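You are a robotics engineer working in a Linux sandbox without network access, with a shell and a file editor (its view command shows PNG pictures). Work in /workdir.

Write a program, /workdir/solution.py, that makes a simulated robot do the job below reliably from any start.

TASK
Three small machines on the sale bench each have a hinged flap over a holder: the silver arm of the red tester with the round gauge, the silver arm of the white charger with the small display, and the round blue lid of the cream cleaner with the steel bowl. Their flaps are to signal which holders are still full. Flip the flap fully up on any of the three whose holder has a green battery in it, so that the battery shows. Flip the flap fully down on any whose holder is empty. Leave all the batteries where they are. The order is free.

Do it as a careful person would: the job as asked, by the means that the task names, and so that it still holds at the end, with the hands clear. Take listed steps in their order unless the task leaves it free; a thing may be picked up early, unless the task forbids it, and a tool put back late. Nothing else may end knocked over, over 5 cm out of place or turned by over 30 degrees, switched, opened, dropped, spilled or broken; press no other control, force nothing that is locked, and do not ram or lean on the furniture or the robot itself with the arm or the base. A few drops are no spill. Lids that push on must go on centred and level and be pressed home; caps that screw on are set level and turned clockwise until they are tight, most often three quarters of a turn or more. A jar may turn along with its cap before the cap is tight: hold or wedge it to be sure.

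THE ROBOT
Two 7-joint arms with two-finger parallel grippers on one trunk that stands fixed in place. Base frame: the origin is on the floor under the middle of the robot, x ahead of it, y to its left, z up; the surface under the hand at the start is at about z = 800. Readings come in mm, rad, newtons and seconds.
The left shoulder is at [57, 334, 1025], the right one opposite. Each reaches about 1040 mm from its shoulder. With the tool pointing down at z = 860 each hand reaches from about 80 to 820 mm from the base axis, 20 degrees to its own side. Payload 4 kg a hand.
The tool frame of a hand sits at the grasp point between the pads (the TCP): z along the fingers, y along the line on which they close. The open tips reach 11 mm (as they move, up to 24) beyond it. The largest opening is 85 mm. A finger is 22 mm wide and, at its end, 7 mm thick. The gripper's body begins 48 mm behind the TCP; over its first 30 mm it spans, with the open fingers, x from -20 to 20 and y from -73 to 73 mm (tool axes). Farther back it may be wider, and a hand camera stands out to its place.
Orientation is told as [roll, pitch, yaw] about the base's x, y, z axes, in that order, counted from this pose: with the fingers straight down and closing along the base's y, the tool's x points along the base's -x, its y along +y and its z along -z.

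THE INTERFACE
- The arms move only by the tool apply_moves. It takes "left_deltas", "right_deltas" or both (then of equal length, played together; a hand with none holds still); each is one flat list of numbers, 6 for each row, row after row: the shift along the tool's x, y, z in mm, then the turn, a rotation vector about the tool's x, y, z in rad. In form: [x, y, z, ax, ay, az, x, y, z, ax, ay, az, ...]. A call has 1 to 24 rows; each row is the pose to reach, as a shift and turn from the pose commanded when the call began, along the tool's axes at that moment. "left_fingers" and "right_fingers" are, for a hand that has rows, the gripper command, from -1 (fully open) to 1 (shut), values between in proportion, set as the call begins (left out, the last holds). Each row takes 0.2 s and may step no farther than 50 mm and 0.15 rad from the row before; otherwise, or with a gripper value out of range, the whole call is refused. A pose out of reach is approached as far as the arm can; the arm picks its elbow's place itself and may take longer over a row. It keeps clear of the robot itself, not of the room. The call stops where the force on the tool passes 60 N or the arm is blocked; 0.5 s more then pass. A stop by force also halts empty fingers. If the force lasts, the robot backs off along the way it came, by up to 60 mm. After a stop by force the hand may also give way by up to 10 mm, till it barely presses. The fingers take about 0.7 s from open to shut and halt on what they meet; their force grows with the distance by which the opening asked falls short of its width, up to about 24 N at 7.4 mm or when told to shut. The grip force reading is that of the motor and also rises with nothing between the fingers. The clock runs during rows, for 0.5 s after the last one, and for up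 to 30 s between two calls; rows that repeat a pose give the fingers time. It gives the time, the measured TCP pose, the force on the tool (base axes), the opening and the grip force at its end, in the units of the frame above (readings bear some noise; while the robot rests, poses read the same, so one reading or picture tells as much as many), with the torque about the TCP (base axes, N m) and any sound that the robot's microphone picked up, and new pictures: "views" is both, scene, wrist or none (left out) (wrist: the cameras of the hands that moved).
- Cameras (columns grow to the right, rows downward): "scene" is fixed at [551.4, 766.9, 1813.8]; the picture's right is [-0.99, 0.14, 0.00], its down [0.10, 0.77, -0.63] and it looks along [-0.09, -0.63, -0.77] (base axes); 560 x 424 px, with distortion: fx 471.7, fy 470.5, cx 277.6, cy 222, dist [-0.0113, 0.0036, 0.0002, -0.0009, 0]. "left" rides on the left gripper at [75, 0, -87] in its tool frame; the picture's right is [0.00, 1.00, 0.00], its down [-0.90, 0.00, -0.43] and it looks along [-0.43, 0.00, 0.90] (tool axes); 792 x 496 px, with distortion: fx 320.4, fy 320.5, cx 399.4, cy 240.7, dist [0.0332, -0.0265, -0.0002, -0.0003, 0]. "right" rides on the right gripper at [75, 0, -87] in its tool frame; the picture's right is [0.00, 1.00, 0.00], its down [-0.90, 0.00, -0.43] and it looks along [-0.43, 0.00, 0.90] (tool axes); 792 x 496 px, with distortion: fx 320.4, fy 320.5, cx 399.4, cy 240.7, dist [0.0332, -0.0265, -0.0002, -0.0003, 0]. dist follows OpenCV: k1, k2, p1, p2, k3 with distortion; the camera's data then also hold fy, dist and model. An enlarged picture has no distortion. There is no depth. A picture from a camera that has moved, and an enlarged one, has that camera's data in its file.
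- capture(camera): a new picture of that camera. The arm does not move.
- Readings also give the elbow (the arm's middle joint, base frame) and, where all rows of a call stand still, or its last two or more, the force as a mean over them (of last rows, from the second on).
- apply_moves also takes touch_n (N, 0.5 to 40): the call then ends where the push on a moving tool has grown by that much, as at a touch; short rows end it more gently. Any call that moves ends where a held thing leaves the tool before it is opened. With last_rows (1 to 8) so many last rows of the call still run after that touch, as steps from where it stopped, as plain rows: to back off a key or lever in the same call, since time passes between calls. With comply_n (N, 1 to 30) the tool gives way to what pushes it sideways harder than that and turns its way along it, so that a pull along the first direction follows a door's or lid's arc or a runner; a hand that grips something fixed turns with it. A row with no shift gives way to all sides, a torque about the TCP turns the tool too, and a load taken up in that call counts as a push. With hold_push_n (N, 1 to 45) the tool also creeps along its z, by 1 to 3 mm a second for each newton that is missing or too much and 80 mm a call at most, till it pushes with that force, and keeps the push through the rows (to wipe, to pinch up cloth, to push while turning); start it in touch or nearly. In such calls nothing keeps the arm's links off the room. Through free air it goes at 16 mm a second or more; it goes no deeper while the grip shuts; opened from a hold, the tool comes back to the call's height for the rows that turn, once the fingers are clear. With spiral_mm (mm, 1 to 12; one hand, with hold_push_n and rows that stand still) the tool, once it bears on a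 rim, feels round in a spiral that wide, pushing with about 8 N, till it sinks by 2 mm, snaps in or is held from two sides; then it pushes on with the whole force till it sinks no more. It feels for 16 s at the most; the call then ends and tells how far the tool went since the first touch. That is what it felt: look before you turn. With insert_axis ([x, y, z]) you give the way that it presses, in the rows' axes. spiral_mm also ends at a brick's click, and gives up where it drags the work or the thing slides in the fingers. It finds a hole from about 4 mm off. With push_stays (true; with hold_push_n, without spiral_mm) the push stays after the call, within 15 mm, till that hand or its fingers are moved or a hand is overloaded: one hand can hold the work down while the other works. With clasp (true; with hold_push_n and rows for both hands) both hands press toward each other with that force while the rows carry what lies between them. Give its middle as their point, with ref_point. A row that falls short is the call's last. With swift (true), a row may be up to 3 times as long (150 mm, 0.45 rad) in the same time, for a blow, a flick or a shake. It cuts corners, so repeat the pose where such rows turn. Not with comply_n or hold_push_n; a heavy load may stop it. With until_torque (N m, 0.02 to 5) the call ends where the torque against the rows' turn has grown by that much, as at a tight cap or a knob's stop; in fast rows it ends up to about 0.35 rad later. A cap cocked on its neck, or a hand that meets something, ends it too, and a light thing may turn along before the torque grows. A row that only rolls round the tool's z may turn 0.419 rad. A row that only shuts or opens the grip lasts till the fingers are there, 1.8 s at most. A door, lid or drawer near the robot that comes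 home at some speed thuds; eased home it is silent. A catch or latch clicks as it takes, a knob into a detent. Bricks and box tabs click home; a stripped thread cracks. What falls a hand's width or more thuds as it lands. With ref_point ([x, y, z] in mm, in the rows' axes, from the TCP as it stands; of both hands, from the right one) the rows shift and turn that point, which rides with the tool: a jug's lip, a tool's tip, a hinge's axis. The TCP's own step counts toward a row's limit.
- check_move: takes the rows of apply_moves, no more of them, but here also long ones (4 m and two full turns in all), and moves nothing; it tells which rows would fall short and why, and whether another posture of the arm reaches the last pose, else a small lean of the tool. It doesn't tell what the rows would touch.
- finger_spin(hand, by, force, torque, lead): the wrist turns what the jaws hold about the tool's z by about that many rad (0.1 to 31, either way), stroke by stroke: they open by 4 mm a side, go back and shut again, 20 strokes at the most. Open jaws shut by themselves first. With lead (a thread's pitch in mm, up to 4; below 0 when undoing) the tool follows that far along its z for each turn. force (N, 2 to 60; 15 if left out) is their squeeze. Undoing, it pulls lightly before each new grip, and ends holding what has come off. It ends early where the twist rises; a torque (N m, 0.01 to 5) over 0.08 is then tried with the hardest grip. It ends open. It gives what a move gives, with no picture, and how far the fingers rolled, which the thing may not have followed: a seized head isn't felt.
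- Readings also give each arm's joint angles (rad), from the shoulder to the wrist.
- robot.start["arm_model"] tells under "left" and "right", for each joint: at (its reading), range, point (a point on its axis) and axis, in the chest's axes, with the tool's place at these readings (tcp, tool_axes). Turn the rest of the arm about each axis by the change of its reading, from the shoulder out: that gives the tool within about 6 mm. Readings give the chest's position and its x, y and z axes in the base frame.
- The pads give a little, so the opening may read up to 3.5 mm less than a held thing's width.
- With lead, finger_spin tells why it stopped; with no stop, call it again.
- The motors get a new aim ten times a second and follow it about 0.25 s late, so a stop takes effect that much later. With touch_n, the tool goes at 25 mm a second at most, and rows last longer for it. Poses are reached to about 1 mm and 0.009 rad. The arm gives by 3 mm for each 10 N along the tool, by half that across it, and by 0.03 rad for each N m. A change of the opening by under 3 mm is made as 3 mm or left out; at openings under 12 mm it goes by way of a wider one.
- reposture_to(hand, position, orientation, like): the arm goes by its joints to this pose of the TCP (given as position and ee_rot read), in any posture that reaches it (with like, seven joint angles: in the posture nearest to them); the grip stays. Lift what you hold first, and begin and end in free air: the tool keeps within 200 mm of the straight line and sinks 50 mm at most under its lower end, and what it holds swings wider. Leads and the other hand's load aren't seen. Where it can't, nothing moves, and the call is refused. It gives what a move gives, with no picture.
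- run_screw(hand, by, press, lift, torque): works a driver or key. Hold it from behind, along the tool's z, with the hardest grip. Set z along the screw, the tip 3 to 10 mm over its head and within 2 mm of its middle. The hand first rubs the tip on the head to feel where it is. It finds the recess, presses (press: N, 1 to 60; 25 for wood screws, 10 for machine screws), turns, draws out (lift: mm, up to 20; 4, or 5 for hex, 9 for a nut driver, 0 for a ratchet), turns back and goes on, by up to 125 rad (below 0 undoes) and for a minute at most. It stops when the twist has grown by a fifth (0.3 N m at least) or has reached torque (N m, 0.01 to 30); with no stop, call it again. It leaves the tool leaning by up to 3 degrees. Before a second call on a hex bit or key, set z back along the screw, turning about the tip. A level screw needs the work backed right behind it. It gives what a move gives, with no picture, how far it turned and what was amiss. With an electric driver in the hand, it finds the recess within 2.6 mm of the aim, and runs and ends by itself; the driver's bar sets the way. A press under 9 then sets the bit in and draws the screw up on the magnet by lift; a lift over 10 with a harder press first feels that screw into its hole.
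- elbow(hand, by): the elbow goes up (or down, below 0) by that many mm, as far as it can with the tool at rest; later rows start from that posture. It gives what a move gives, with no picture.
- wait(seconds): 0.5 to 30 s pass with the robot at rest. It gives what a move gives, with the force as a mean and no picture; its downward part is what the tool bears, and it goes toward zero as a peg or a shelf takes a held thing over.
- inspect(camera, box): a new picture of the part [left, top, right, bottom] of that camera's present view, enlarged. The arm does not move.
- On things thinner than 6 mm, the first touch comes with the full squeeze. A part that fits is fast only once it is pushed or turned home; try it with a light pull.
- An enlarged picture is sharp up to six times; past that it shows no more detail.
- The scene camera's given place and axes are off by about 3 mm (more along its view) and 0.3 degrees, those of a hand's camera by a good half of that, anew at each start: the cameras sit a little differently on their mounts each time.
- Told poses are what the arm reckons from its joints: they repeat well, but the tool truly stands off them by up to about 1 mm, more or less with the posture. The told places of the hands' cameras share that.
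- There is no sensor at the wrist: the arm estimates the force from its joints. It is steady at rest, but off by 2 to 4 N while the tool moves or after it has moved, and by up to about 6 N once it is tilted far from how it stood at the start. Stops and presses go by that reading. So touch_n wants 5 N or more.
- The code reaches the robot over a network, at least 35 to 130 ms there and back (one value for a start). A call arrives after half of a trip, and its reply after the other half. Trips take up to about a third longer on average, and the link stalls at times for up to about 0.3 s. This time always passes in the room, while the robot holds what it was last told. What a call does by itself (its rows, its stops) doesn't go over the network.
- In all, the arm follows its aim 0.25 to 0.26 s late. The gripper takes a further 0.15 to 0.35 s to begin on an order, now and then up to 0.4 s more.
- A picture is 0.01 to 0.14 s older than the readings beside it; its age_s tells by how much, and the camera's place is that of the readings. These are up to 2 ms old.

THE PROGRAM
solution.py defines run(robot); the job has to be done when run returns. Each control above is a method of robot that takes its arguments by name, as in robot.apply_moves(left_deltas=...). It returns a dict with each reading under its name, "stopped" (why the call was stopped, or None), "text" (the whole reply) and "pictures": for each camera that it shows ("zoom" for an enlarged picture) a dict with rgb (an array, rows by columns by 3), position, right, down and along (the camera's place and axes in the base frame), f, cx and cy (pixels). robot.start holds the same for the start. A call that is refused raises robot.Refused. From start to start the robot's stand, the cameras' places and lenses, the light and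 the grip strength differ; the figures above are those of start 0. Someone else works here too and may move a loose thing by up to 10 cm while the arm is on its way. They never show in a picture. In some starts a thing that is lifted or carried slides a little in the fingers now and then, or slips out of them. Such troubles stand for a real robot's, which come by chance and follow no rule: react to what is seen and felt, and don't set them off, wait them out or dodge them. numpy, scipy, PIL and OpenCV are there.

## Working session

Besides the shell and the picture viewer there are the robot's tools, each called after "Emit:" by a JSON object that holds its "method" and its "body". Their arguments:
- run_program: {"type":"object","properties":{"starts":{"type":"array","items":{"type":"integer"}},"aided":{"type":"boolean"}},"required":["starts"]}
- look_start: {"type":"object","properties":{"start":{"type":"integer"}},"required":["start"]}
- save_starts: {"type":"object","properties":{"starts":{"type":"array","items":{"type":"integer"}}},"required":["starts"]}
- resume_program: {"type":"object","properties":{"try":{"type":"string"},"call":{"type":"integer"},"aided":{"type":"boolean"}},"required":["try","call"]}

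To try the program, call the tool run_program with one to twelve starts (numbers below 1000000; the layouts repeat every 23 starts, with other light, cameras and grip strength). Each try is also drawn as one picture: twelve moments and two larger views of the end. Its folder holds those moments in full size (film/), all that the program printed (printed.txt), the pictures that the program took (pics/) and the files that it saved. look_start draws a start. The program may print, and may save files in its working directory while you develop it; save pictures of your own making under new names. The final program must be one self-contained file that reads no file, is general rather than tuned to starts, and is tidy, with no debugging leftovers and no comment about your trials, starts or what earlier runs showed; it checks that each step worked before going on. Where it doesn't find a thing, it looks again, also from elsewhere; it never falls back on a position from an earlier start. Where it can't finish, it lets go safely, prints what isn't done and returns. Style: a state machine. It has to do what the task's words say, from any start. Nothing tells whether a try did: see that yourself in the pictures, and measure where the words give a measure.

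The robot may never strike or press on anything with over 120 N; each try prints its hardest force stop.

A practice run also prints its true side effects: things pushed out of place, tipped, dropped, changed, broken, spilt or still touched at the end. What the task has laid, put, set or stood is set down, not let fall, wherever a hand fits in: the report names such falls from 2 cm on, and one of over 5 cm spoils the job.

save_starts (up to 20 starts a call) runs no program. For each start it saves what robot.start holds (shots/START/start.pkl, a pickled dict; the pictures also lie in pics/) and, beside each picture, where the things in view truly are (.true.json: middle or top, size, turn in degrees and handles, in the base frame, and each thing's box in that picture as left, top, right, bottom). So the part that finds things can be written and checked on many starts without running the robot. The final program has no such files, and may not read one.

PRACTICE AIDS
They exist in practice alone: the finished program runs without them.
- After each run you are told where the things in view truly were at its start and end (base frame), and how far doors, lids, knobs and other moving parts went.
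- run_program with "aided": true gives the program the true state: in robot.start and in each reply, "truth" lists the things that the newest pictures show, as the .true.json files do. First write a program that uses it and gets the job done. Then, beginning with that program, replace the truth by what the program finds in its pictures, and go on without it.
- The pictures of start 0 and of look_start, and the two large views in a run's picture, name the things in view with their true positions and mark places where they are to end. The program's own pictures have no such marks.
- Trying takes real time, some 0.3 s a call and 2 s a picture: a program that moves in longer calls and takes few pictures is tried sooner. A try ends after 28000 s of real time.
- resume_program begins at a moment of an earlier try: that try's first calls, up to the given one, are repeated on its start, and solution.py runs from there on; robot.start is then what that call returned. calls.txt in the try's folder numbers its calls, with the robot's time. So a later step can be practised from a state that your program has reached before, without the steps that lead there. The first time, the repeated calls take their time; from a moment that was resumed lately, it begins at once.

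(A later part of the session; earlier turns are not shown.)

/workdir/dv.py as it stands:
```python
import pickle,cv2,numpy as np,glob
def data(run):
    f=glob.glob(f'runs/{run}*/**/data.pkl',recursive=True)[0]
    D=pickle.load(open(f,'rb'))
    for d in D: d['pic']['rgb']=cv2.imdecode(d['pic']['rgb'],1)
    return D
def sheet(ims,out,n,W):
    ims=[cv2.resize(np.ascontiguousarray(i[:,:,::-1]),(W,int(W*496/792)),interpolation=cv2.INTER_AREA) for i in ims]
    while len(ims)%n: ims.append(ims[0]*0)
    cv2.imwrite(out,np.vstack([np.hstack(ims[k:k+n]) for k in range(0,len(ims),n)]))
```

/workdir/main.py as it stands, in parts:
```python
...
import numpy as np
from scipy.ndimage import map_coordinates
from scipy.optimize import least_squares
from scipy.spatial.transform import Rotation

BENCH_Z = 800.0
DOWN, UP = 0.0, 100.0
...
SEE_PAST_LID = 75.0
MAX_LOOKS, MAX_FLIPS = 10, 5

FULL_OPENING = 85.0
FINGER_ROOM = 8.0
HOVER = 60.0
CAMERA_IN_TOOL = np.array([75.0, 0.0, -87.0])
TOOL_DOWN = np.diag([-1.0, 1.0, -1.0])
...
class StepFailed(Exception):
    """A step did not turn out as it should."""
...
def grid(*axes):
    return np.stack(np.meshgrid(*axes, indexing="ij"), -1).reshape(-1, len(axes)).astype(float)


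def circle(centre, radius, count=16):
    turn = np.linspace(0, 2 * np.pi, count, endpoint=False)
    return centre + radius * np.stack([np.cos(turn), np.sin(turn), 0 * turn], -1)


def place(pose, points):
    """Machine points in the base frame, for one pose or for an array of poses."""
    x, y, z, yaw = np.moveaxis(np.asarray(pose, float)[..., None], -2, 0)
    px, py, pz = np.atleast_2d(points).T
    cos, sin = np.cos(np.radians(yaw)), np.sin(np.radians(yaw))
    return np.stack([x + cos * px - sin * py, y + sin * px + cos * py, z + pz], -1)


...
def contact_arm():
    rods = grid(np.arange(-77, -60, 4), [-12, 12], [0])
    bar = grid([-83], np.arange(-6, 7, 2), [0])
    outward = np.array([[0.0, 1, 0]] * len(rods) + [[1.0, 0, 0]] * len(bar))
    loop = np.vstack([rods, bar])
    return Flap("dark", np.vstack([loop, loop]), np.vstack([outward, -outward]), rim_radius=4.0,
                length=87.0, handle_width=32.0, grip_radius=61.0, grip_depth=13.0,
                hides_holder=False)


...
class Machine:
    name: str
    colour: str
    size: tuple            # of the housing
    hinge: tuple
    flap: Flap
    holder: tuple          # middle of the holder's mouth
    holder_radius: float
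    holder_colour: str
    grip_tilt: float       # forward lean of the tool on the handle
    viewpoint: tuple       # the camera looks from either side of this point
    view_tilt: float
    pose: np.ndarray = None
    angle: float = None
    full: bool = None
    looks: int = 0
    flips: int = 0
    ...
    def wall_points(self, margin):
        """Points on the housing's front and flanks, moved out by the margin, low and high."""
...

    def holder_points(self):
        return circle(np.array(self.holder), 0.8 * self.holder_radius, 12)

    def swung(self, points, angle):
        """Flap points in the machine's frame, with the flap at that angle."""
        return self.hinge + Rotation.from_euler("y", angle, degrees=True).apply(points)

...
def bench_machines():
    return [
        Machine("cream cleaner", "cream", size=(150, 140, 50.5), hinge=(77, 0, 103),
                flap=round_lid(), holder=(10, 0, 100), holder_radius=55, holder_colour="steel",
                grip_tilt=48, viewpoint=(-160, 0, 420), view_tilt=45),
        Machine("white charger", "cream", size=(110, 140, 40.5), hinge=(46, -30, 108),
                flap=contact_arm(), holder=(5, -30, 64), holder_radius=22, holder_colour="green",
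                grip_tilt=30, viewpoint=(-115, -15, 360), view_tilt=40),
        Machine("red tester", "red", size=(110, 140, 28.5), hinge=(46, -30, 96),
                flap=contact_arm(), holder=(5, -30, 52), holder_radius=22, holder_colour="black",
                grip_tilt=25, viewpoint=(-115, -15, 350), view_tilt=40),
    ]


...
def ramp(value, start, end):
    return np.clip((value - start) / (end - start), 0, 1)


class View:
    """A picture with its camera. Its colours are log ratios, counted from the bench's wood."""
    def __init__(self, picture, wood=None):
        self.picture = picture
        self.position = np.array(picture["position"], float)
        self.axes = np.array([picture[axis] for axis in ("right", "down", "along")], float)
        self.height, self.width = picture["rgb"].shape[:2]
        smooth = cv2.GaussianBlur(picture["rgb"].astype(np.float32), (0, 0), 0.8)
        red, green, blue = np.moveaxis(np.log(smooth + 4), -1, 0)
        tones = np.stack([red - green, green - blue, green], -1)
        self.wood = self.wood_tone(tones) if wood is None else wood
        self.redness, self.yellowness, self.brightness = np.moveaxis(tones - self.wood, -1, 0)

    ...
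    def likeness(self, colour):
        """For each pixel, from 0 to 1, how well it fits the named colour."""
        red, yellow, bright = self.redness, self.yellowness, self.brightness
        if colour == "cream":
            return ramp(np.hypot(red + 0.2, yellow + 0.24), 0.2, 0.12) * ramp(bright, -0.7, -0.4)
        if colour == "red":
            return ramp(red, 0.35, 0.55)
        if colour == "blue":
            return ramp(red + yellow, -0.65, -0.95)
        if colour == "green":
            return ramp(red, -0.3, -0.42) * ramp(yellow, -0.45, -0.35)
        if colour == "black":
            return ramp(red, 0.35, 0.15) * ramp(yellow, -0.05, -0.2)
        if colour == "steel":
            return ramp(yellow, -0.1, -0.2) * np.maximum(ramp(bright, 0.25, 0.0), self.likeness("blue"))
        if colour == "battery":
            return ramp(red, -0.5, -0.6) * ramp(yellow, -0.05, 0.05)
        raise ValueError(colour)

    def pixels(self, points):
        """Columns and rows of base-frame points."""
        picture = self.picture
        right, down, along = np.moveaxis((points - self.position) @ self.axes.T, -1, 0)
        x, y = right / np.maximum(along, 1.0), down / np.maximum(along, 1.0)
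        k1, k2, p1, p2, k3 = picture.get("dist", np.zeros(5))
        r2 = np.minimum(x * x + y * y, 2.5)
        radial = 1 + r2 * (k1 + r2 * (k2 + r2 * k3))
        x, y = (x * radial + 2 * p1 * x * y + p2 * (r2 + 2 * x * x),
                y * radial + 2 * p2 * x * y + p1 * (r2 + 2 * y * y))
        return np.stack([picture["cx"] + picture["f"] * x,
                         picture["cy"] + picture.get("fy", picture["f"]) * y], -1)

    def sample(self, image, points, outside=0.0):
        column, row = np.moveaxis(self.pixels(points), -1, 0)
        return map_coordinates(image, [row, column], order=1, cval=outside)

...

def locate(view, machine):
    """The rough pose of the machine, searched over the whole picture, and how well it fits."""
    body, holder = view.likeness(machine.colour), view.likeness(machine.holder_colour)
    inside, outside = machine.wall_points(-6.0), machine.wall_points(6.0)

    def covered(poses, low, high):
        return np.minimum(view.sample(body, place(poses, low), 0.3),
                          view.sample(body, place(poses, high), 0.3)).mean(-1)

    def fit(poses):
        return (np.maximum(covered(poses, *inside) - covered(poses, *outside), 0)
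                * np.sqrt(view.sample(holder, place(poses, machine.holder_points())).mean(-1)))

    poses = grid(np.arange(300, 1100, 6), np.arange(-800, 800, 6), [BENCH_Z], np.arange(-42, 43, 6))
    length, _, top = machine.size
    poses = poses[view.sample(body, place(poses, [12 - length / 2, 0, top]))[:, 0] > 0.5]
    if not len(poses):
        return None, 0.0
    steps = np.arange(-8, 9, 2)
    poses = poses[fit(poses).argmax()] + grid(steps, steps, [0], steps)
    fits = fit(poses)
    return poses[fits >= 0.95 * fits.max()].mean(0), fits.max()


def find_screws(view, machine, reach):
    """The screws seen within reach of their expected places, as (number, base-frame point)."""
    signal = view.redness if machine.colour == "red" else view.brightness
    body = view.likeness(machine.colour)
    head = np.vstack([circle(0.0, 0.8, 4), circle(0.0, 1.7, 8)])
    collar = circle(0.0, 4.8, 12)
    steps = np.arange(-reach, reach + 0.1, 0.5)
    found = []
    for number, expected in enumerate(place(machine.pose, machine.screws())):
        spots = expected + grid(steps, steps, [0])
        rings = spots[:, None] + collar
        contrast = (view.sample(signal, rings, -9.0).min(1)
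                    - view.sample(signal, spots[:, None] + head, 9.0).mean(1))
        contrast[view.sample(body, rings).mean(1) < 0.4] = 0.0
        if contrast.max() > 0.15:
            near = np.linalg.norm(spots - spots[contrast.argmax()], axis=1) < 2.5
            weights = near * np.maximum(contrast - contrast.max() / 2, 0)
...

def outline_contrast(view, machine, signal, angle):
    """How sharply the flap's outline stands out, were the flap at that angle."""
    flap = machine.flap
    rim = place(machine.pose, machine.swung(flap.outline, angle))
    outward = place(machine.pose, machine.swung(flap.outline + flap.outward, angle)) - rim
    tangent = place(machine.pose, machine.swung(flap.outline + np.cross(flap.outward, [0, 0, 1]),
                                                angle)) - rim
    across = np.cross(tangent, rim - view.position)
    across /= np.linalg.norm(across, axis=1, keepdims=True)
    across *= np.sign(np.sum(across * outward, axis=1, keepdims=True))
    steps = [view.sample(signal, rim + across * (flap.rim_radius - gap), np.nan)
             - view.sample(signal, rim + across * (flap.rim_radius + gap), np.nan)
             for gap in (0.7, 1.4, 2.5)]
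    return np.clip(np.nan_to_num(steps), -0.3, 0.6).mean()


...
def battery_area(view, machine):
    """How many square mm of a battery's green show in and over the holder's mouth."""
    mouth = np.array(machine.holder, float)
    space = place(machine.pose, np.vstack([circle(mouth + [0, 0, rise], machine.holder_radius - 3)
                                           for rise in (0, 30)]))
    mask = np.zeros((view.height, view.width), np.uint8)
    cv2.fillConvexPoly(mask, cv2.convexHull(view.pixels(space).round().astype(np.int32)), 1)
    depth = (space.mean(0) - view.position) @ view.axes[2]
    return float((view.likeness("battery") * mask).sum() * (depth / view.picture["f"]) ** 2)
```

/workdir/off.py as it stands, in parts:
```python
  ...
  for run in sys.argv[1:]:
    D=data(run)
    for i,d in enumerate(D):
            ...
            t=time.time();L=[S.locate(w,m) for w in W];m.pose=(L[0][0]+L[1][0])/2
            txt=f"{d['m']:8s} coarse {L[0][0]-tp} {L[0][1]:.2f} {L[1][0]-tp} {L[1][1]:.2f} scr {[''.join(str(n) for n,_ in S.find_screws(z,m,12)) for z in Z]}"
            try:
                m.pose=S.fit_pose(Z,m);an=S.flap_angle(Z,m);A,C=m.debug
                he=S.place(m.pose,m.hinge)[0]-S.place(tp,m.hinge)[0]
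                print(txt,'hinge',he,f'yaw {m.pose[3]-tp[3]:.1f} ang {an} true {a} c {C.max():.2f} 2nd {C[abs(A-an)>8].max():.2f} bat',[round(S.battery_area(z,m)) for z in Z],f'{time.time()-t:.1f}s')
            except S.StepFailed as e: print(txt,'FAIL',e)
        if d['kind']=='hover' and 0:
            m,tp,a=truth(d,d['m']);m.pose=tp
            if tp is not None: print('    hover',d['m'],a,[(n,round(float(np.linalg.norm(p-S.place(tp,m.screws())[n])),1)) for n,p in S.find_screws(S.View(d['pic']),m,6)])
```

View /workdir/v/a.png

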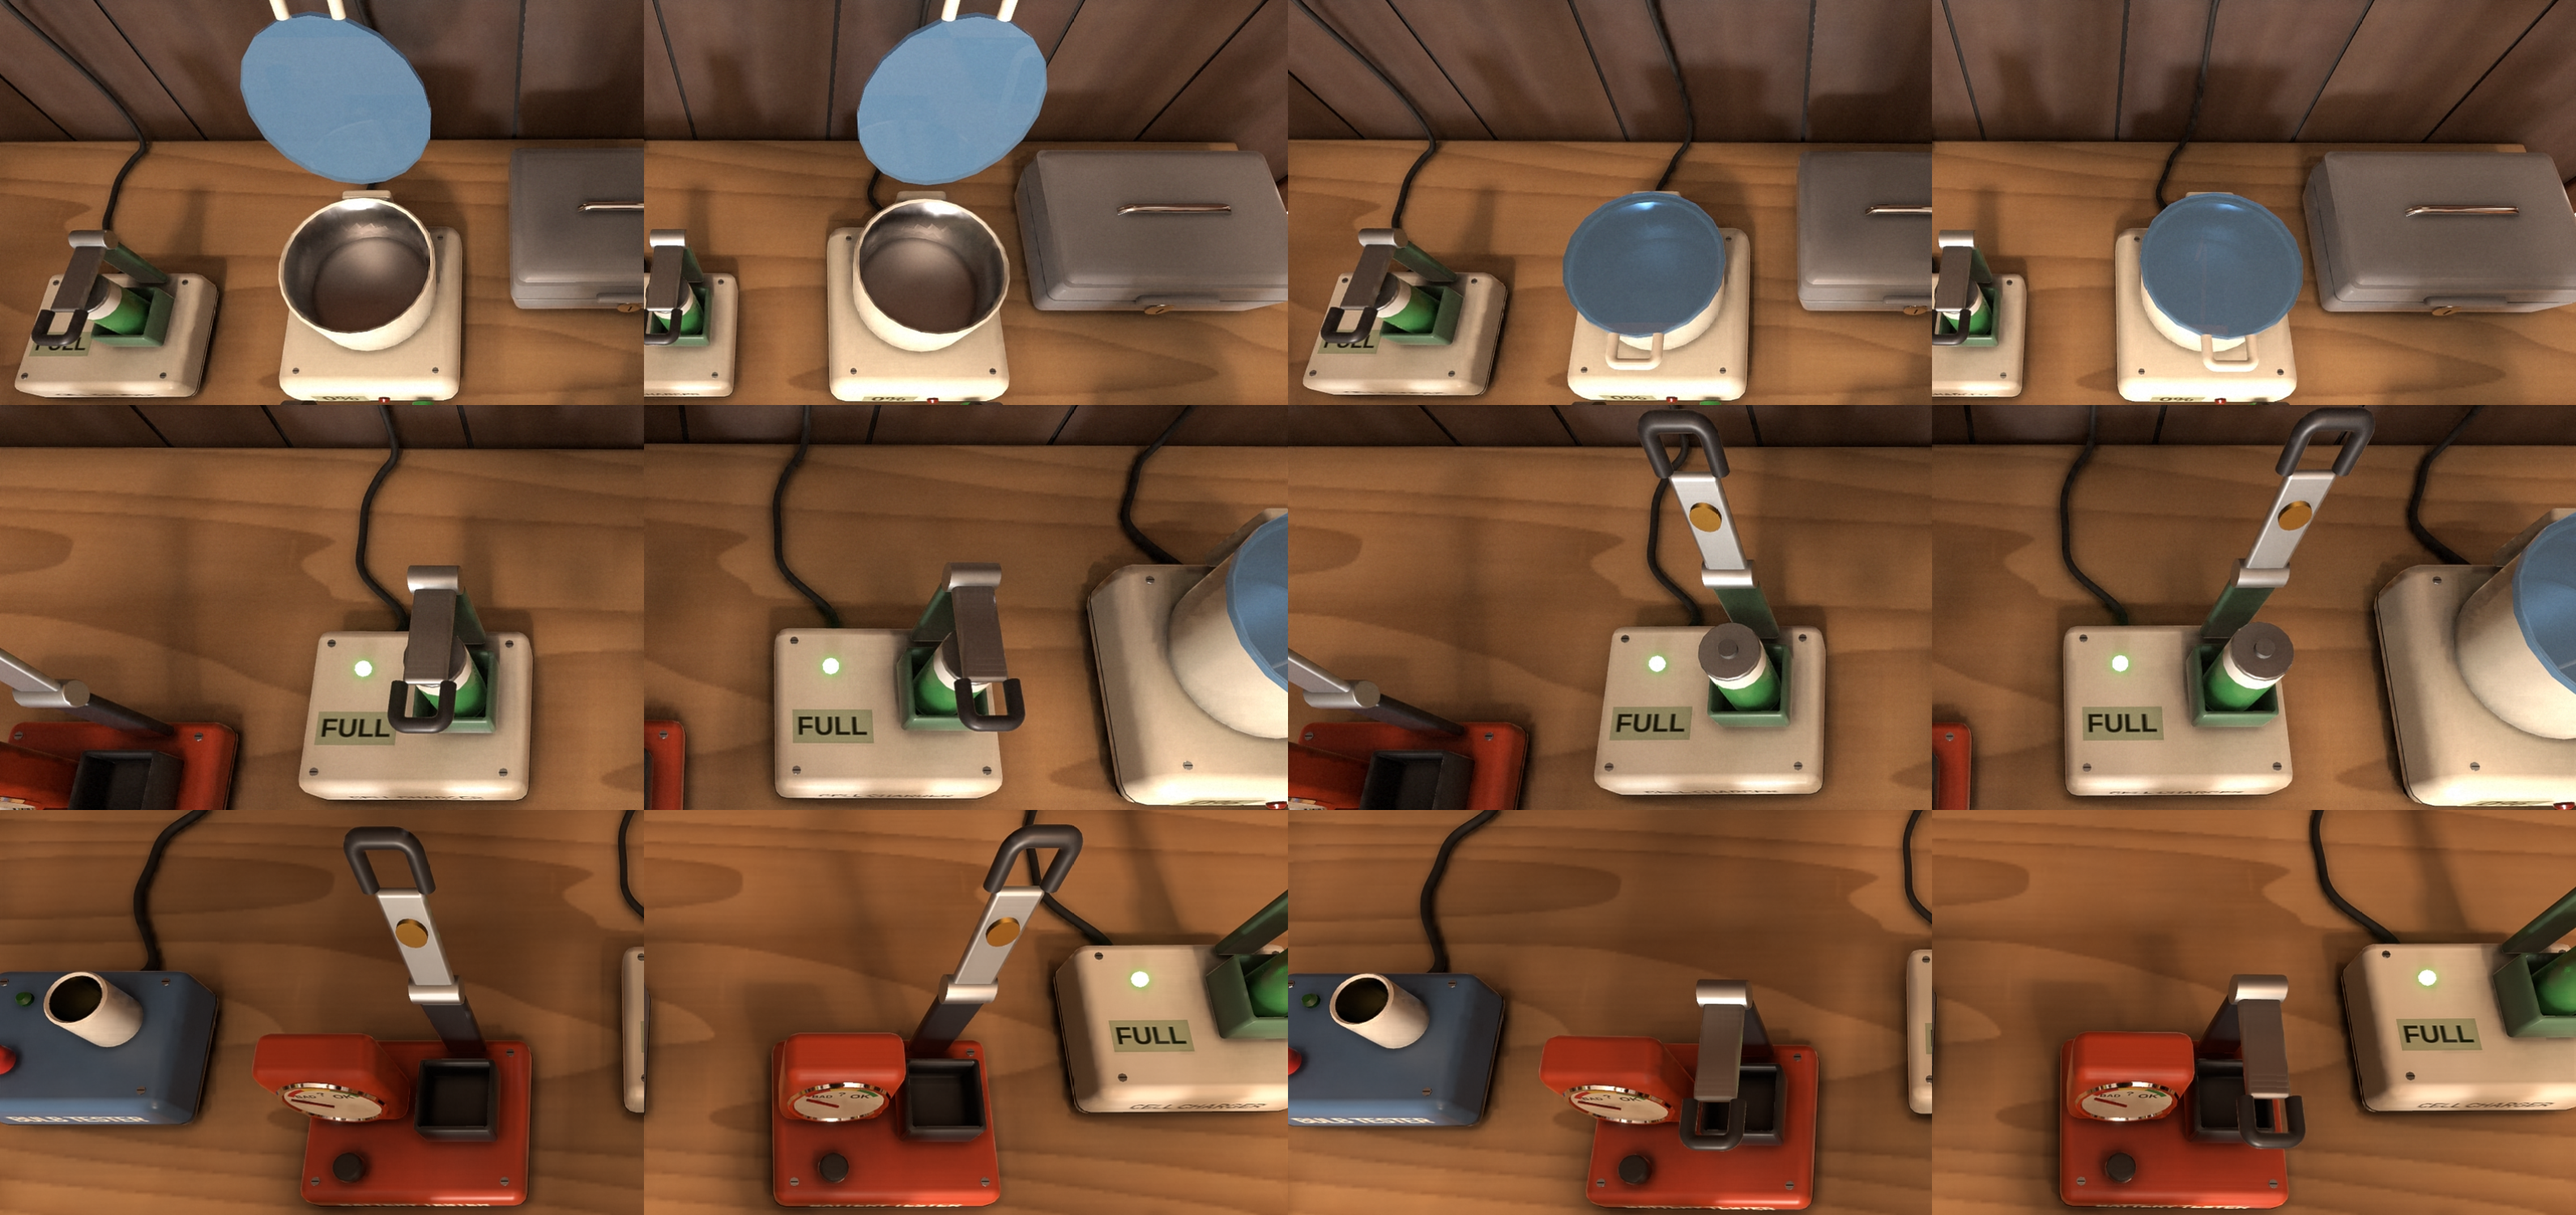

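View /workdir/v/b.png

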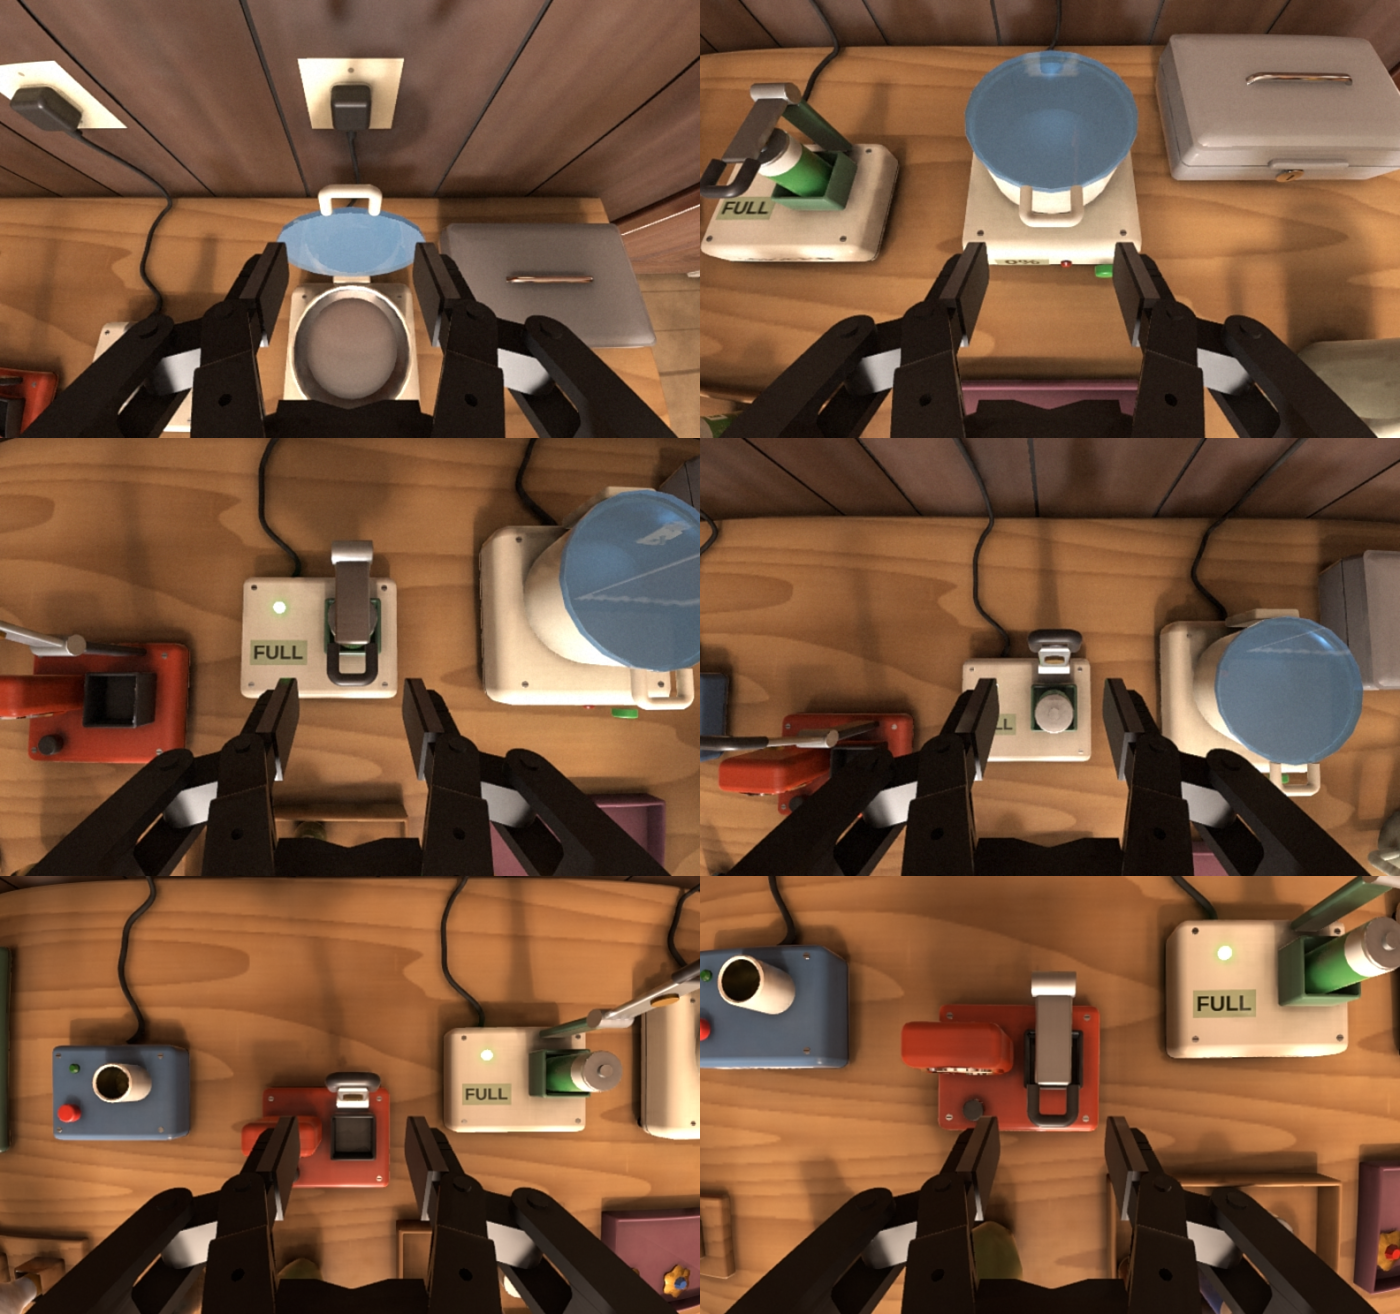

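```bash
cd /workdir && cp main.py main_v0.py && python3 - <<'E'
s=open('main.py').read()
a=s.index('def locate(view, machine):');b=s.index('def outline_contrast(')
new='''def locate(view, machine):
    """The rough pose of the machine, searched over the whole picture, and how well it fits."""
    body, mark = view.likeness(machine.colour), view.likeness(machine.mark_colour)
    inside, outside = machine.wall_points(-6.0), machine.wall_points(6.0)

    def covered(poses, low, high):
        return np.minimum(view.sample(body, place(poses, low), 0.3),
                          view.sample(body, place(poses, high), 0.3)).mean(-1)

    def fit(poses):
        marked = [view.sample(mark, place(poses, points)).mean(-1) for points in machine.marks()]
        shaped = np.maximum(covered(poses, *inside) - covered(poses, *outside), 0)
        return shaped * np.sqrt(np.max(marked, axis=0))

    poses = grid(np.arange(300, 1100, 6), np.arange(-800, 800, 6), [BENCH_Z], np.arange(-42, 43, 6))
    length, _, top = machine.size
    poses = poses[view.sample(body, place(poses, [12 - length / 2, 0, top]))[:, 0] > 0.5]
    if not len(poses):
        return None, 0.0
    steps = np.arange(-8, 9, 2)
    poses = poses[fit(poses).argmax()] + grid(steps, steps, [0], steps)
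    fits = fit(poses)
    return poses[fits >= 0.95 * fits.max()].mean(0), fits.max()


def screw_spots(view, machine):
    """Base-frame points, in the plane of the housing's top, where it shows a dull round spot."""
    length, width, top = machine.size
    pitch = 0.5
    along, across = (np.arange(-side / 2 - ROUGH, side / 2 + ROUGH, pitch) for side in (length, width))
    plane = place(machine.pose, grid(along, across, [top])).reshape(len(along), len(across), 3)
    signal = view.sample(view.redness if machine.colour == "red" else view.brightness, plane)
    body = view.sample(view.likeness(machine.colour), plane)
    radius = pitch * np.hypot(*np.mgrid[-10:11, -10:11])
    head, collar = radius < 1.9, np.abs(radius - 4.8) < 0.25
    contrast = (ndimage.minimum_filter(signal, footprint=collar)
                - ndimage.convolve(signal, head / head.sum()))
    contrast[ndimage.convolve(body, collar / collar.sum()) < 0.4] = 0.0
    labels, count = ndimage.label(contrast > 0.12)
    spots = [np.average(plane[labels == label], axis=0, weights=contrast[labels == label] - 0.12)
             for label in range(1, count + 1)]
    return np.reshape(spots, (-1, 3))


def match_screws(views, machine):
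    """The screws that show, as (view, screw's number, pixel), told by their common pattern."""
    found = [(view, cKDTree(screw_spots(view, machine))) for view in views]
    steps = np.arange(-ROUGH, ROUGH + 1, 2.0)
    screws = place(machine.pose + grid(steps, steps, [0], np.arange(-12, 13, 1.5)), machine.screws())
    votes = sum(np.exp(-(spots.query(screws)[0] / 3.0) ** 2).sum(-1) for _, spots in found)
    return [(view, number, view.pixels(spots.data[nearest])) for view, spots in found
            for number, (distance, nearest) in enumerate(zip(*spots.query(screws[votes.argmax()])))
            if distance < 5.0]


def fit_pose(views, machine):
    """The machine's pose and the error of the camera's mount that best explain the screws seen."""
    sights = match_screws(views, machine)

    def misses(unknowns):
        screws, mount = place(unknowns[:4], machine.screws()), unknowns[4:]
        return np.array([(view.pixels(screws[number], mount) - pixel) * view.pixel_size(screws[number])
                         for view, number, pixel in sights])

    def residuals(unknowns):
        return np.r_[misses(unknowns).ravel() / SCREW_SPREAD, unknowns[4:] / MOUNT_SPREAD,
                     (unknowns[2] - BENCH_Z) / BENCH_SPREAD]

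    while len(sights) >= 4:
        unknowns = least_squares(residuals, np.r_[machine.pose, np.zeros(6)]).x
        errors = np.linalg.norm(misses(unknowns), axis=1)
        if errors.max() < 1.2:
            return unknowns[:4], unknowns[4:]
        del sights[errors.argmax()]
    raise StepFailed("too few of its screws show")


def screws_in_place(view, machine):
    """How many screws show where the machine's pose puts them."""
    distances, _ = cKDTree(screw_spots(view, machine)).query(place(machine.pose, machine.screws()))
    return int((distances < 4.0).sum())


'''
s=s[:a]+new+s[b:]
s=s.replace('''from scipy.ndimage import map_coordinates
from scipy.optimize import least_squares
''','''from scipy import ndimage
from scipy.optimize import least_squares
from scipy.spatial import cKDTree
''').replace('return map_coordinates','return ndimage.map_coordinates')
s=s.replace('''MAX_LOOKS, MAX_FLIPS = 10, 5
''','''MAX_LOOKS, MAX_FLIPS = 10, 5

ROUGH = 30.0             # how far off a pose found by colours alone may be
SCREW_SPREAD, BENCH_SPREAD = 0.4, 1.0
MOUNT_SPREAD = np.array([2.0, 2.0, 3.5, 0.25, 0.25, 0.25])    # a camera's shift and turn
''')
s=s.replace('''    def holder_points(self):
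        return circle(np.array(self.holder), 0.8 * self.holder_radius, 12)
''','''    def marks(self):
        """Sets of points of which one bears the mark's colour: the holder, or the lid over it."""
        if not self.flap.hides_holder:
            return [circle(np.array(self.holder), 0.8 * self.holder_radius, 12)]
        middle = self.flap.outline.mean(0)
        return [self.swung(circle(middle, 0.7 * self.holder_radius, 8), angle)
                for angle in np.linspace(DOWN, UP, 6)]
''').replace('holder_colour: str','mark_colour: str       # tells it from other things of its colour').replace('holder_colour="steel"','mark_colour="blue"').replace('holder_colour','mark_colour')
s=s.replace('''        if colour == "steel":
            return ramp(yellow, -0.1, -0.2) * np.maximum(ramp(bright, 0.25, 0.0), self.likeness("blue"))
''','')
s=s.replace('''    def pixels(self, points):
        """Columns and rows of base-frame points."""
        picture = self.picture
        right, down, along = np.moveaxis((points - self.position) @ self.axes.T, -1, 0)
''','''    def pixels(self, points, mount=None):
        """Columns and rows of base-frame points, given the error of the camera's mount."""
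        picture, mount = self.picture, self.mount if mount is None else mount
        axes = Rotation.from_rotvec(mount[3:], degrees=True).as_matrix() @ self.axes
        right, down, along = np.moveaxis((points - self.position) @ axes.T + mount[:3], -1, 0)
''').replace('''        self.picture = picture
''','''        self.picture = picture
        self.mount = np.zeros(6)
''').replace('''    def sample(self, image''','''    def pixel_size(self, point):
        return (point - self.position) @ self.axes[2] / self.picture["f"]

    def sample(self, image''').replace('''    depth = (space.mean(0) - view.position) @ view.axes[2]
    return float((view.likeness("battery") * mask).sum() * (depth / view.picture["f"]) ** 2)''','''    return float((view.likeness("battery") * mask).sum() * view.pixel_size(space.mean(0)) ** 2)''')
s=s.replace('grip_radius=61.0','grip_radius=62.0')
open('main.py','w').write(s)
s=open('off.py').read()
s=s.replace('''scr {[''.join(str(n) for n,_ in S.find_screws(z,m,12)) for z in Z]}''','''spots {[len(S.screw_spots(z,m)) for z in Z]} scr {''.join(str(n) for _,n,_ in S.match_screws(Z,m))}''')
s=s.replace('m.pose=S.fit_pose(Z,m);an','m.pose,mt=S.fit_pose(Z,m);Z[0].mount=Z[1].mount=mt;LAST[d["m"]]=m.pose,mt;an').replace("'hinge',he,","'hinge',he,'mount',mt,")
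s=s.replace("if d['kind']=='hover' and 0:","if d['kind']=='hover' and d['m'] in LAST:").replace("""m.pose=tp
            if tp is not None: print('    hover',d['m'],a,[(n,round(float(np.linalg.norm(p-S.place(tp,m.screws())[n])),1)) for n,p in S.find_screws(S.View(d['pic']),m,6)])""","""v=S.View(d['pic']);m.pose,v.mount=LAST[d['m']]
            print('    hover',d['m'],a,S.cKDTree(S.screw_spots(v,m)).query(S.place(m.pose,m.screws()))[0])""").replace("    D=data(run)","    D=data(run);LAST={}")
open('off.py','w').write(s)
E
python3 - <<'E'
import os;os.chdir('/workdir')
from dv import *
D=data('008')
for d in D[1:3]: print({k:v for k,v in d['pic'].items() if k!='rgb'})
E
python3 off.py 008 009 010
```

```text
{'position': array([ 614.1, -331.1, 1220.6]), 'right': array([-0.0024, -1.    , -0.0036]), 'down': array([-0.942 ,  0.0034, -0.3357]), 'along': array([ 0.3357,  0.0026, -0.942 ]), 'f': 320.4, 'cx': 399.4, 'cy': 240.7, 'fy': 320.5, 'dist': array([ 0.0332, -0.0265, -0.0002, -0.0003,  0.    ]), 'model': 'radial', 'age_s': 0.045}
{'position': array([ 614.5, -332.2, 1220.5]), 'right': array([-0.0041, -1.    , -0.0025]), 'down': array([-0.9421,  0.0048, -0.3353]), 'along': array([ 0.3352,  0.001 , -0.9421]), 'f': 574.4, 'cx': 602.6, 'cy': 409.8, 'age_s': 0.029}
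008 survey cleaner [29.8  1.2  0.   0.4] 0.78 charger [ 3.7 -1.3  0.  -1.3] 0.67 tester [ 8.2  2.   0.  -0.5] 0.72
cleaner  coarse [22.7 -6.3  0.  -2.3] 0.72 [24.3  2.   0.  -0.7] 0.72 spots [3, 3] scr 012013 hinge [ 3.9  4.1 -0.1] mount [ 0.   0.2  1.5 -0.2  0.3  0.1] yaw 0.3 ang 101.5 true 100.0 c 0.40 2nd 0.20 bat [0, 0] 1.6s
    hover cleaner 100.0 [168.1 123.8 113.7   3.2]
    hover cleaner -0.0 [  1.5   1.9 127.  119.2]
cleaner  coarse [18. -1.  0. -1.] 0.76 [27.9  5.7  0.   2. ] 0.39 spots [3, 3] scr 012013 hinge [ 3.6 -3.7 -0.1] mount [ 0.   0.1  1.4 -0.2 -0.3  0.1] yaw -0.3 ang 1.5 true -0.0 c 0.44 2nd 0.22 bat [0, 0] 1.6s
charger  coarse [9.5 0.5 0.  1.8] 0.58 [10. -4.  0.  0.] 0.49 spots [4, 3] scr 0123013 hinge [1.1 0.3 0.1] mount [ 0.  -0.1 -0.9 -0.  -0.  -0.1] yaw -0.1 ang 4.5 true 4.1 c 0.42 2nd 0.11 bat [298, 366] 1.0s
    hover charger 4.1 [0.8 0.9 0.8 0.9]
    hover charger 99.7 [29.7 88.3  4.   2.8]
charger  coarse [10.3  0.5  0.  -0.6] 0.64 [11.3 -3.5  0.  -1.6] 0.54 spots [4, 4] scr 0123013 hinge [1.3 0.2 0.1] mount [ 0.  -0.1 -0.8 -0.  -0.   0. ] yaw -0.3 ang 99.0 true 99.7 c 0.18 2nd 0.12 bat [403, 454] 1.1s
008 survey cleaner [27.  -0.7  0.  -1.3] 0.73 charger [ 6.3 -2.   0.  -0.1] 0.73 tester [7.8 2.6 0.  0.9] 0.69
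008 survey cleaner [13.4  2.6  0.  -0.8] 0.32 charger [ 3.6  1.6  0.  -0.8] 0.64 tester [8.8 1.3 0.  2.4] 0.73
tester   coarse [6.  1.8 0.  0.8] 0.81 [7.  2.  0.  0.3] 0.68 spots [3, 3] scr 012012 hinge [0.1 1.5 0.1] mount [-0.  -0.1 -0.6  0.   0.   0. ] yaw 0.1 ang 100.0 true 100.0 c 0.46 2nd 0.10 bat [0, 0] 0.6s
    hover tester 100.0 [86.4 86.5  0.5  0.6]
    hover tester 0.0 [ 1.9 85.9  2.2  1. ]
tester   coarse [7.1 2.5 0.  1.4] 0.81 [5.9 3.3 0.  0.2] 0.71 spots [3, 2] scr 01201 hinge [0.7 0.8 0.1] mount [ 0.  -0.1 -0.7 -0.   0.  -0. ] yaw -0.3 ang 0.0 true 0.0 c 0.22 2nd 0.11 bat [0, 0] 0.6s
008 survey cleaner [ 28.  230.2   0.    2.2] 0.34 charger [ 2.3  1.1  0.  -3.2] 0.43 tester [9.4 1.9 0.  3.9] 0.75
009 survey cleaner [ 0.5 -2.   0.  -0.5] 0.76 charger [-1.5  1.   0.  -4. ] 0.71 tester [8.1 1.6 0.  1.1] 0.73
tester   coarse [6.  2.2 0.  0. ] 0.83 [ 7.5  1.2  0.  -1.2] 0.66 spots [4, 3] scr 012012 hinge [ 0.2  1.5 -0.1] mount [ 0.   0.   0.8  0.1  0.1 -0.2] yaw -0.2 ang 100.5 true 100.0 c 0.47 2nd 0.10 bat [0, 0] 0.5s
charger  coarse [-0.2 -0.2  0.   1.2] 0.63 [ 5.   2.5  0.  -0.5] 0.53 spots [4, 3] scr 0123013 hinge [ 0.2  0.8 -0. ] mount [-0.   0.   0.5  0.   0.  -0.1] yaw -0.2 ang 5.0 true 4.1 c 0.43 2nd 0.10 bat [287, 343] 1.1s
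    hover charger 4.1 [0.2 0.2 0.2 0.3]
    hover charger 49.2 [85.3 86.9  0.8  1.6]
charger  coarse [-0.3  1.5  0.  -1. ] 0.66 [-2.3 -0.5  0.  -3.4] 0.63 spots [5, 4] scr 0123013 hinge [ 0.4  0.8 -0. ] mount [ 0.   0.   0.4  0.   0.  -0.1] yaw -0.4 ang 49.5 true 49.2 c 0.36 2nd 0.10 bat [386, 413] 1.1s
    hover charger 49.2 [ 1.4 86.7  1.   1.4]
    hover charger 98.8 [28.7 71.9 60.1  1.8]
charger  coarse [-3.2  1.8  0.  -3.1] 0.67 [ 0.3  1.5  0.  -2.1] 0.58 spots [4, 4] scr 0123013 hinge [ 0.6  0.9 -0. ] mount [-0.   0.   0.2 -0.   0.1 -0.1] yaw -0.4 ang 98.5 true 98.8 c 0.34 2nd 0.10 bat [391, 407] 1.2s
charger  coarse [2.6 2.  0.  2.7] 0.84 [1.  0.5 0.  0.7] 0.74 spots [6, 3] scr 0123013 hinge [ 0.8  0.9 -0. ] mount [0.  0.  0.  0.  0.  0.1] yaw 0.3 ang 98.5 true 99.0 c 0.34 2nd 0.12 bat [798, 1139] 1.1s
tester   coarse [ 4.7  1.6  0.  -0.1] 0.82 [7.1 2.2 0.  0.6] 0.71 spots [4, 3] scr 012012 hinge [ 0.   1.1 -0. ] mount [-0.   0.   0.7  0.1  0.1 -0.2] yaw -0.5 ang 100.5 true 100.0 c 0.48 2nd 0.16 bat [0, 0] 0.6s
009 survey cleaner [22.6 -3.3  0.   0.4] 0.80 charger [ 1.4 -1.1  0.  -1.1] 0.95 tester [7.1 0.3 0.  0.4] 0.77
    hover tester 100.0 [85.8 85.9  0.3  0.7]
    hover tester 60.2 [85.1 89.   3.6  4.3]
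tester   coarse [4.8 0.9 0.  0. ] 0.81 [7.8 1.  0.  1.1] 0.68 spots [4, 3] scr 012012 hinge [ 0.7  0.7 -0. ] mount [ 0.   0.   0.7  0.1  0.  -0.2] yaw 0.0 ang 60.5 true 60.2 c 0.39 2nd 0.16 bat [0, 0] 0.6s
    hover tester 60.2 [86.8 86.6  0.8  0.9]
    hover tester 0.0 [1.9 1.6 1.2 1. ]
tester   coarse [5.2 1.7 0.  1.3] 0.80 [7.1 4.3 0.  0.1] 0.70 spots [4, 2] scr 01201 hinge [ 0.5  0.8 -0. ] mount [-0.   0.   0.6  0.  -0.  -0.1] yaw -0.3 ang 0.5 true 0.0 c 0.32 2nd 0.09 bat [0, 0] 0.5s
    hover charger 99.0 [145.2  85.7 117.3   1.3]
    hover charger 26.1 [ 1.3 29.   1.1  1.3]
charger  coarse [-2.4  0.8  0.   1. ] 0.76 [ 1.8  1.3  0.  -0.6] 0.74 spots [4, 3] scr 0123013 hinge [0.1 0.4 0. ] mount [ 0.  -0.  -0.2 -0.   0.  -0. ] yaw -0.1 ang 26.0 true 26.1 c 0.54 2nd 0.10 bat [586, 834] 1.1s
    hover charger 26.1 [ 0.6 86.1  0.8  0.2]
    hover charger 10.0 [0.9 1.  0.2 0.7]
charger  coarse [ 0.7  3.5  0.  -1.4] 0.75 [ 1.5  2.6  0.  -0.7] 0.63 spots [5, 3] scr 0123013 hinge [-0.1  1.3  0. ] mount [ 0.  -0.  -0.  -0.   0.1 -0.1] yaw -0.4 ang 10.5 true 10.0 c 0.53 2nd 0.11 bat [539, 628] 1.1s
009 survey cleaner [23.4 -3.6  0.   0. ] 0.79 charger [-0.6  0.3  0.  -3.4] 0.89 tester [6.4 2.6 0.  2.7] 0.79
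009 survey cleaner [24.4  2.9  0.   0.9] 0.80 charger [ 0.2  4.6  0.  -0.5] 0.92 tester [2.8 6.3 0.  1.4] 0.82
cleaner  coarse [15.  -3.   0.  -2.2] 0.79 [13.7  2.   0.   0.7] 0.87 spots [3, 3] scr 012013 hinge [ 1.3 -3.7  0.1] mount [ 0.  -0.2 -0.8 -0.2 -0.3 -0.1] yaw -0.4 ang 101.5 true 100.0 c 0.41 2nd 0.19 bat [0, 0] 2.0s
cleaner  coarse [14.  0.  0.  0.] 0.77 [14.5  1.8  0.   1. ] 0.80 spots [3, 3] scr 012013 hinge [ 1.3 -3.5  0. ] mount [ 0.  -0.1 -0.4 -0.2 -0.3 -0.1] yaw -0.3 ang 101.5 true 100.0 c 0.41 2nd 0.18 bat [243, 153] 1.9s
009 survey cleaner [24.5 -7.2  0.  -0.5] 0.64 charger [ 0.4  3.5  0.  -0.3] 0.92 tester [2.7 6.7 0.  0.2] 0.82
charger  coarse [2.1 3.8 0.  1.4] 0.78 [ 2.5  0.3  0.  -2.8] 0.61 spots [4, 3] scr 0123013 hinge [-1.5  0.5  0.3] mount [-0.  -0.3 -3.2  0.  -0.1  0. ] yaw -0.1 ang 10.5 true 10.0 c 0.54 2nd 0.12 bat [558, 599] 1.0s
    hover cleaner 100.0 [124.3 124.    2.8   2.5]
    hover cleaner 60.1 [  1.9   0.9  21.2 104.7]
cleaner  coarse [13.  0.  0. -1.] 0.59 [13.3  2.9  0.   2. ] 0.61 spots [3, 3] scr 012013 hinge [1.5 4.1 0.1] mount [-0.  -0.1 -0.7 -0.2  0.3 -0. ] yaw 0.3 ang 61.0 true 60.1 c 0.28 2nd 0.10 bat [234, 201] 2.2s
010 survey cleaner [19.7  4.   0.   0.2] 0.64 charger [-5.7  5.6  0.  -0.7] 0.73 tester [4.2 2.5 0.  3.2] 0.71
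tester   coarse [1.9 2.2 0.  1.2] 0.79 [5. 4. 0. 0.] 0.66 spots [3, 3] scr 012012 hinge [-1.3  1.7 -0.3] mount [ 0.   0.3  3.7 -0.   0.1 -0.5] yaw -0.4 ang 99.5 true 100.0 c 0.45 2nd 0.11 bat [0, 0] 0.5s
010 survey cleaner [18.7  0.7  0.   3. ] 0.72 charger [-3.  -4.9  0.  -0.9] 0.72 tester [ 3. -1.  0.  0.] 0.80
charger  coarse [-0.3 -4.   0.   0.3] 0.65 [ 1.  -3.2  0.  -2.4] 0.55 spots [5, 3] scr 0123013 hinge [-1.6 -2.8 -0.2] mount [-0.   0.2  2.1 -0.  -0.  -0.1] yaw -0.1 ang 5.0 true 4.1 c 0.42 2nd 0.12 bat [288, 359] 1.0s
    hover charger 4.1 [0.5 0.3 0.6 0.6]
    hover charger 99.8 [28.3 74.8 16.5  1.9]
charger  coarse [-0.2 -5.   0.  -1.8] 0.73 [-1.1 -3.   0.  -1.8] 0.62 spots [5, 4] scr 0123013 hinge [-1.1 -2.6 -0.2] mount [ 0.   0.2  2.1 -0.   0.  -0. ] yaw -0.0 ang 99.5 true 99.8 c 0.31 2nd 0.09 bat [396, 442] 1.0s
charger  coarse [ 0.3 -3.4  0.  -0.1] 0.91 [ 4. -4.  0.  0.] 0.73 spots [5, 5] scr 01230123 hinge [-1.5 -2.2 -0.1] mount [ 0.   0.1  0.9 -0.   0.1  0.1] yaw 0.2 ang 99.0 true 99.8 c 0.29 2nd 0.09 bat [76, 104] 0.9s
cleaner  coarse [10.4 -3.4  0.  -0.9] 0.84 [10.6  0.   0.   0.8] 0.82 spots [3, 4] scr 012013 hinge [ 1.2  1.3 -0.2] mount [ 0.   0.3  2.9 -0.3  0.4 -0. ] yaw 0.2 ang 101.5 true 100.0 c 0.38 2nd 0.20 bat [855, 810] 1.6s
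010 survey cleaner [20.8 -0.8  0.   0.8] 0.81 charger [-1.1 -2.7  0.   0.1] 1.00 tester [ 3. -2.  0.  0.] 0.83
    hover charger 99.8 [88.5 62.2  2.7  2.3]
    hover charger -0.0 [1.4 1.3 1.2 1.3]
charger  coarse [-5.  -3.5  0.  -2.5] 0.72 [-0.8 -4.8  0.  -2.8] 0.61 spots [7, 4] scr 0123013 hinge [-0.8 -3.  -0.3] mount [ 0.   0.3  2.9 -0.   0.   0. ] yaw -0.2 ang 0.0 true -0.0 c 0.37 2nd 0.13 bat [23, 24] 0.9s
    hover cleaner 100.0 [124.9 124.7   3.9   2.4]
    hover cleaner -0.0 [  1.3   1.9 126.9 126.3]
cleaner  coarse [13.7 -7.   0.  -1.7] 0.77 [11.9 -1.7  0.   0.2] 0.73 spots [3, 3] scr 012013 hinge [ 0.7 -8.3 -0.2] mount [-0.   0.3  2.8 -0.3 -0.4  0. ] yaw -0.4 ang 1.5 true -0.0 c 0.46 2nd 0.21 bat [0, 0] 1.6s
010 survey cleaner [19.  -2.3  0.  -0.7] 0.75 charger [-2.2 -4.8  0.  -0.3] 0.71 tester [ 1.  -1.3  0.  -0.7] 0.83
    hover cleaner -0.0 [  2.    1.2 125.8 125.8]
    hover cleaner 100.0 [147.8 124.   39.2   2.8]
cleaner  coarse [11.6 -5.   0.  -0.8] 0.83 [ 8.4 -1.   0.   1.2] 0.79 spots [3, 5] scr 012013 hinge [-1.4 -4.1 -0.3] mount [-0.   0.4  4.5 -0.1 -0.1 -0.3] yaw -0.2 ang 101.0 true 100.0 c 0.50 2nd 0.15 bat [847, 732] 1.6s
010 survey cleaner [23.6  2.8  0.  -0.2] 0.71 charger [-4.  6.  0. -4.] 0.73 tester [4.5 2.5 0.  2.2] 0.72
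tester   coarse [5.1 5.1 0.  6.5] 0.66 [5.7 5.8 0.  2.8] 0.52 spots [4, 2] scr 01201 hinge [-0.9  1.8 -0.5] mount [-0.   0.5  5.7 -0.  -0.1 -0.4] yaw -0.3 ang 101.0 true 100.0 c 0.47 2nd 0.06 bat [392, 329] 0.5s
010 survey cleaner [22.3  3.3  0.  -1. ] 0.71 charger [-3.1  5.6  0.  -0.5] 0.74 tester [7.2 4.3 0.  7.5] 0.73
    hover tester 100.0 [86.  86.   0.8  0.4]
    hover tester 4.2 [2.2 1.7 2.  1.4]
tester   coarse [4.6 5.3 0.  5.4] 0.65 [6.7 1.4 0.  0.5] 0.49 spots [3, 2] scr 0121 hinge [-0.7  1.4 -0.5] mount [ 0.   0.5  6.1  0.  -0.  -0.2] yaw -0.3 ang 4.5 true 4.2 c 0.36 2nd 0.13 bat [296, 257] 0.5s
010 survey cleaner [21.7  2.4  0.  -0.3] 0.71 charger [-3.8  5.4  0.  -1.4] 0.75 tester [7.4 4.1 0.  7.6] 0.71
    hover tester 4.2 [1.6 1.  1.6 1.4]
    hover tester 99.0 [90.8 88.   4.8  2.2]
tester   coarse [6.  3.9 0.  6.3] 0.66 [8.7 5.  0.  4. ] 0.54 spots [3, 2] scr 01201 hinge [ 0.2  1.9 -0.4] mount [-0.   0.4  4.6 -0.  -0.1 -0.2] yaw 0.1 ang 99.5 true 99.0 c 0.48 2nd 0.07 bat [400, 338] 0.5s
```

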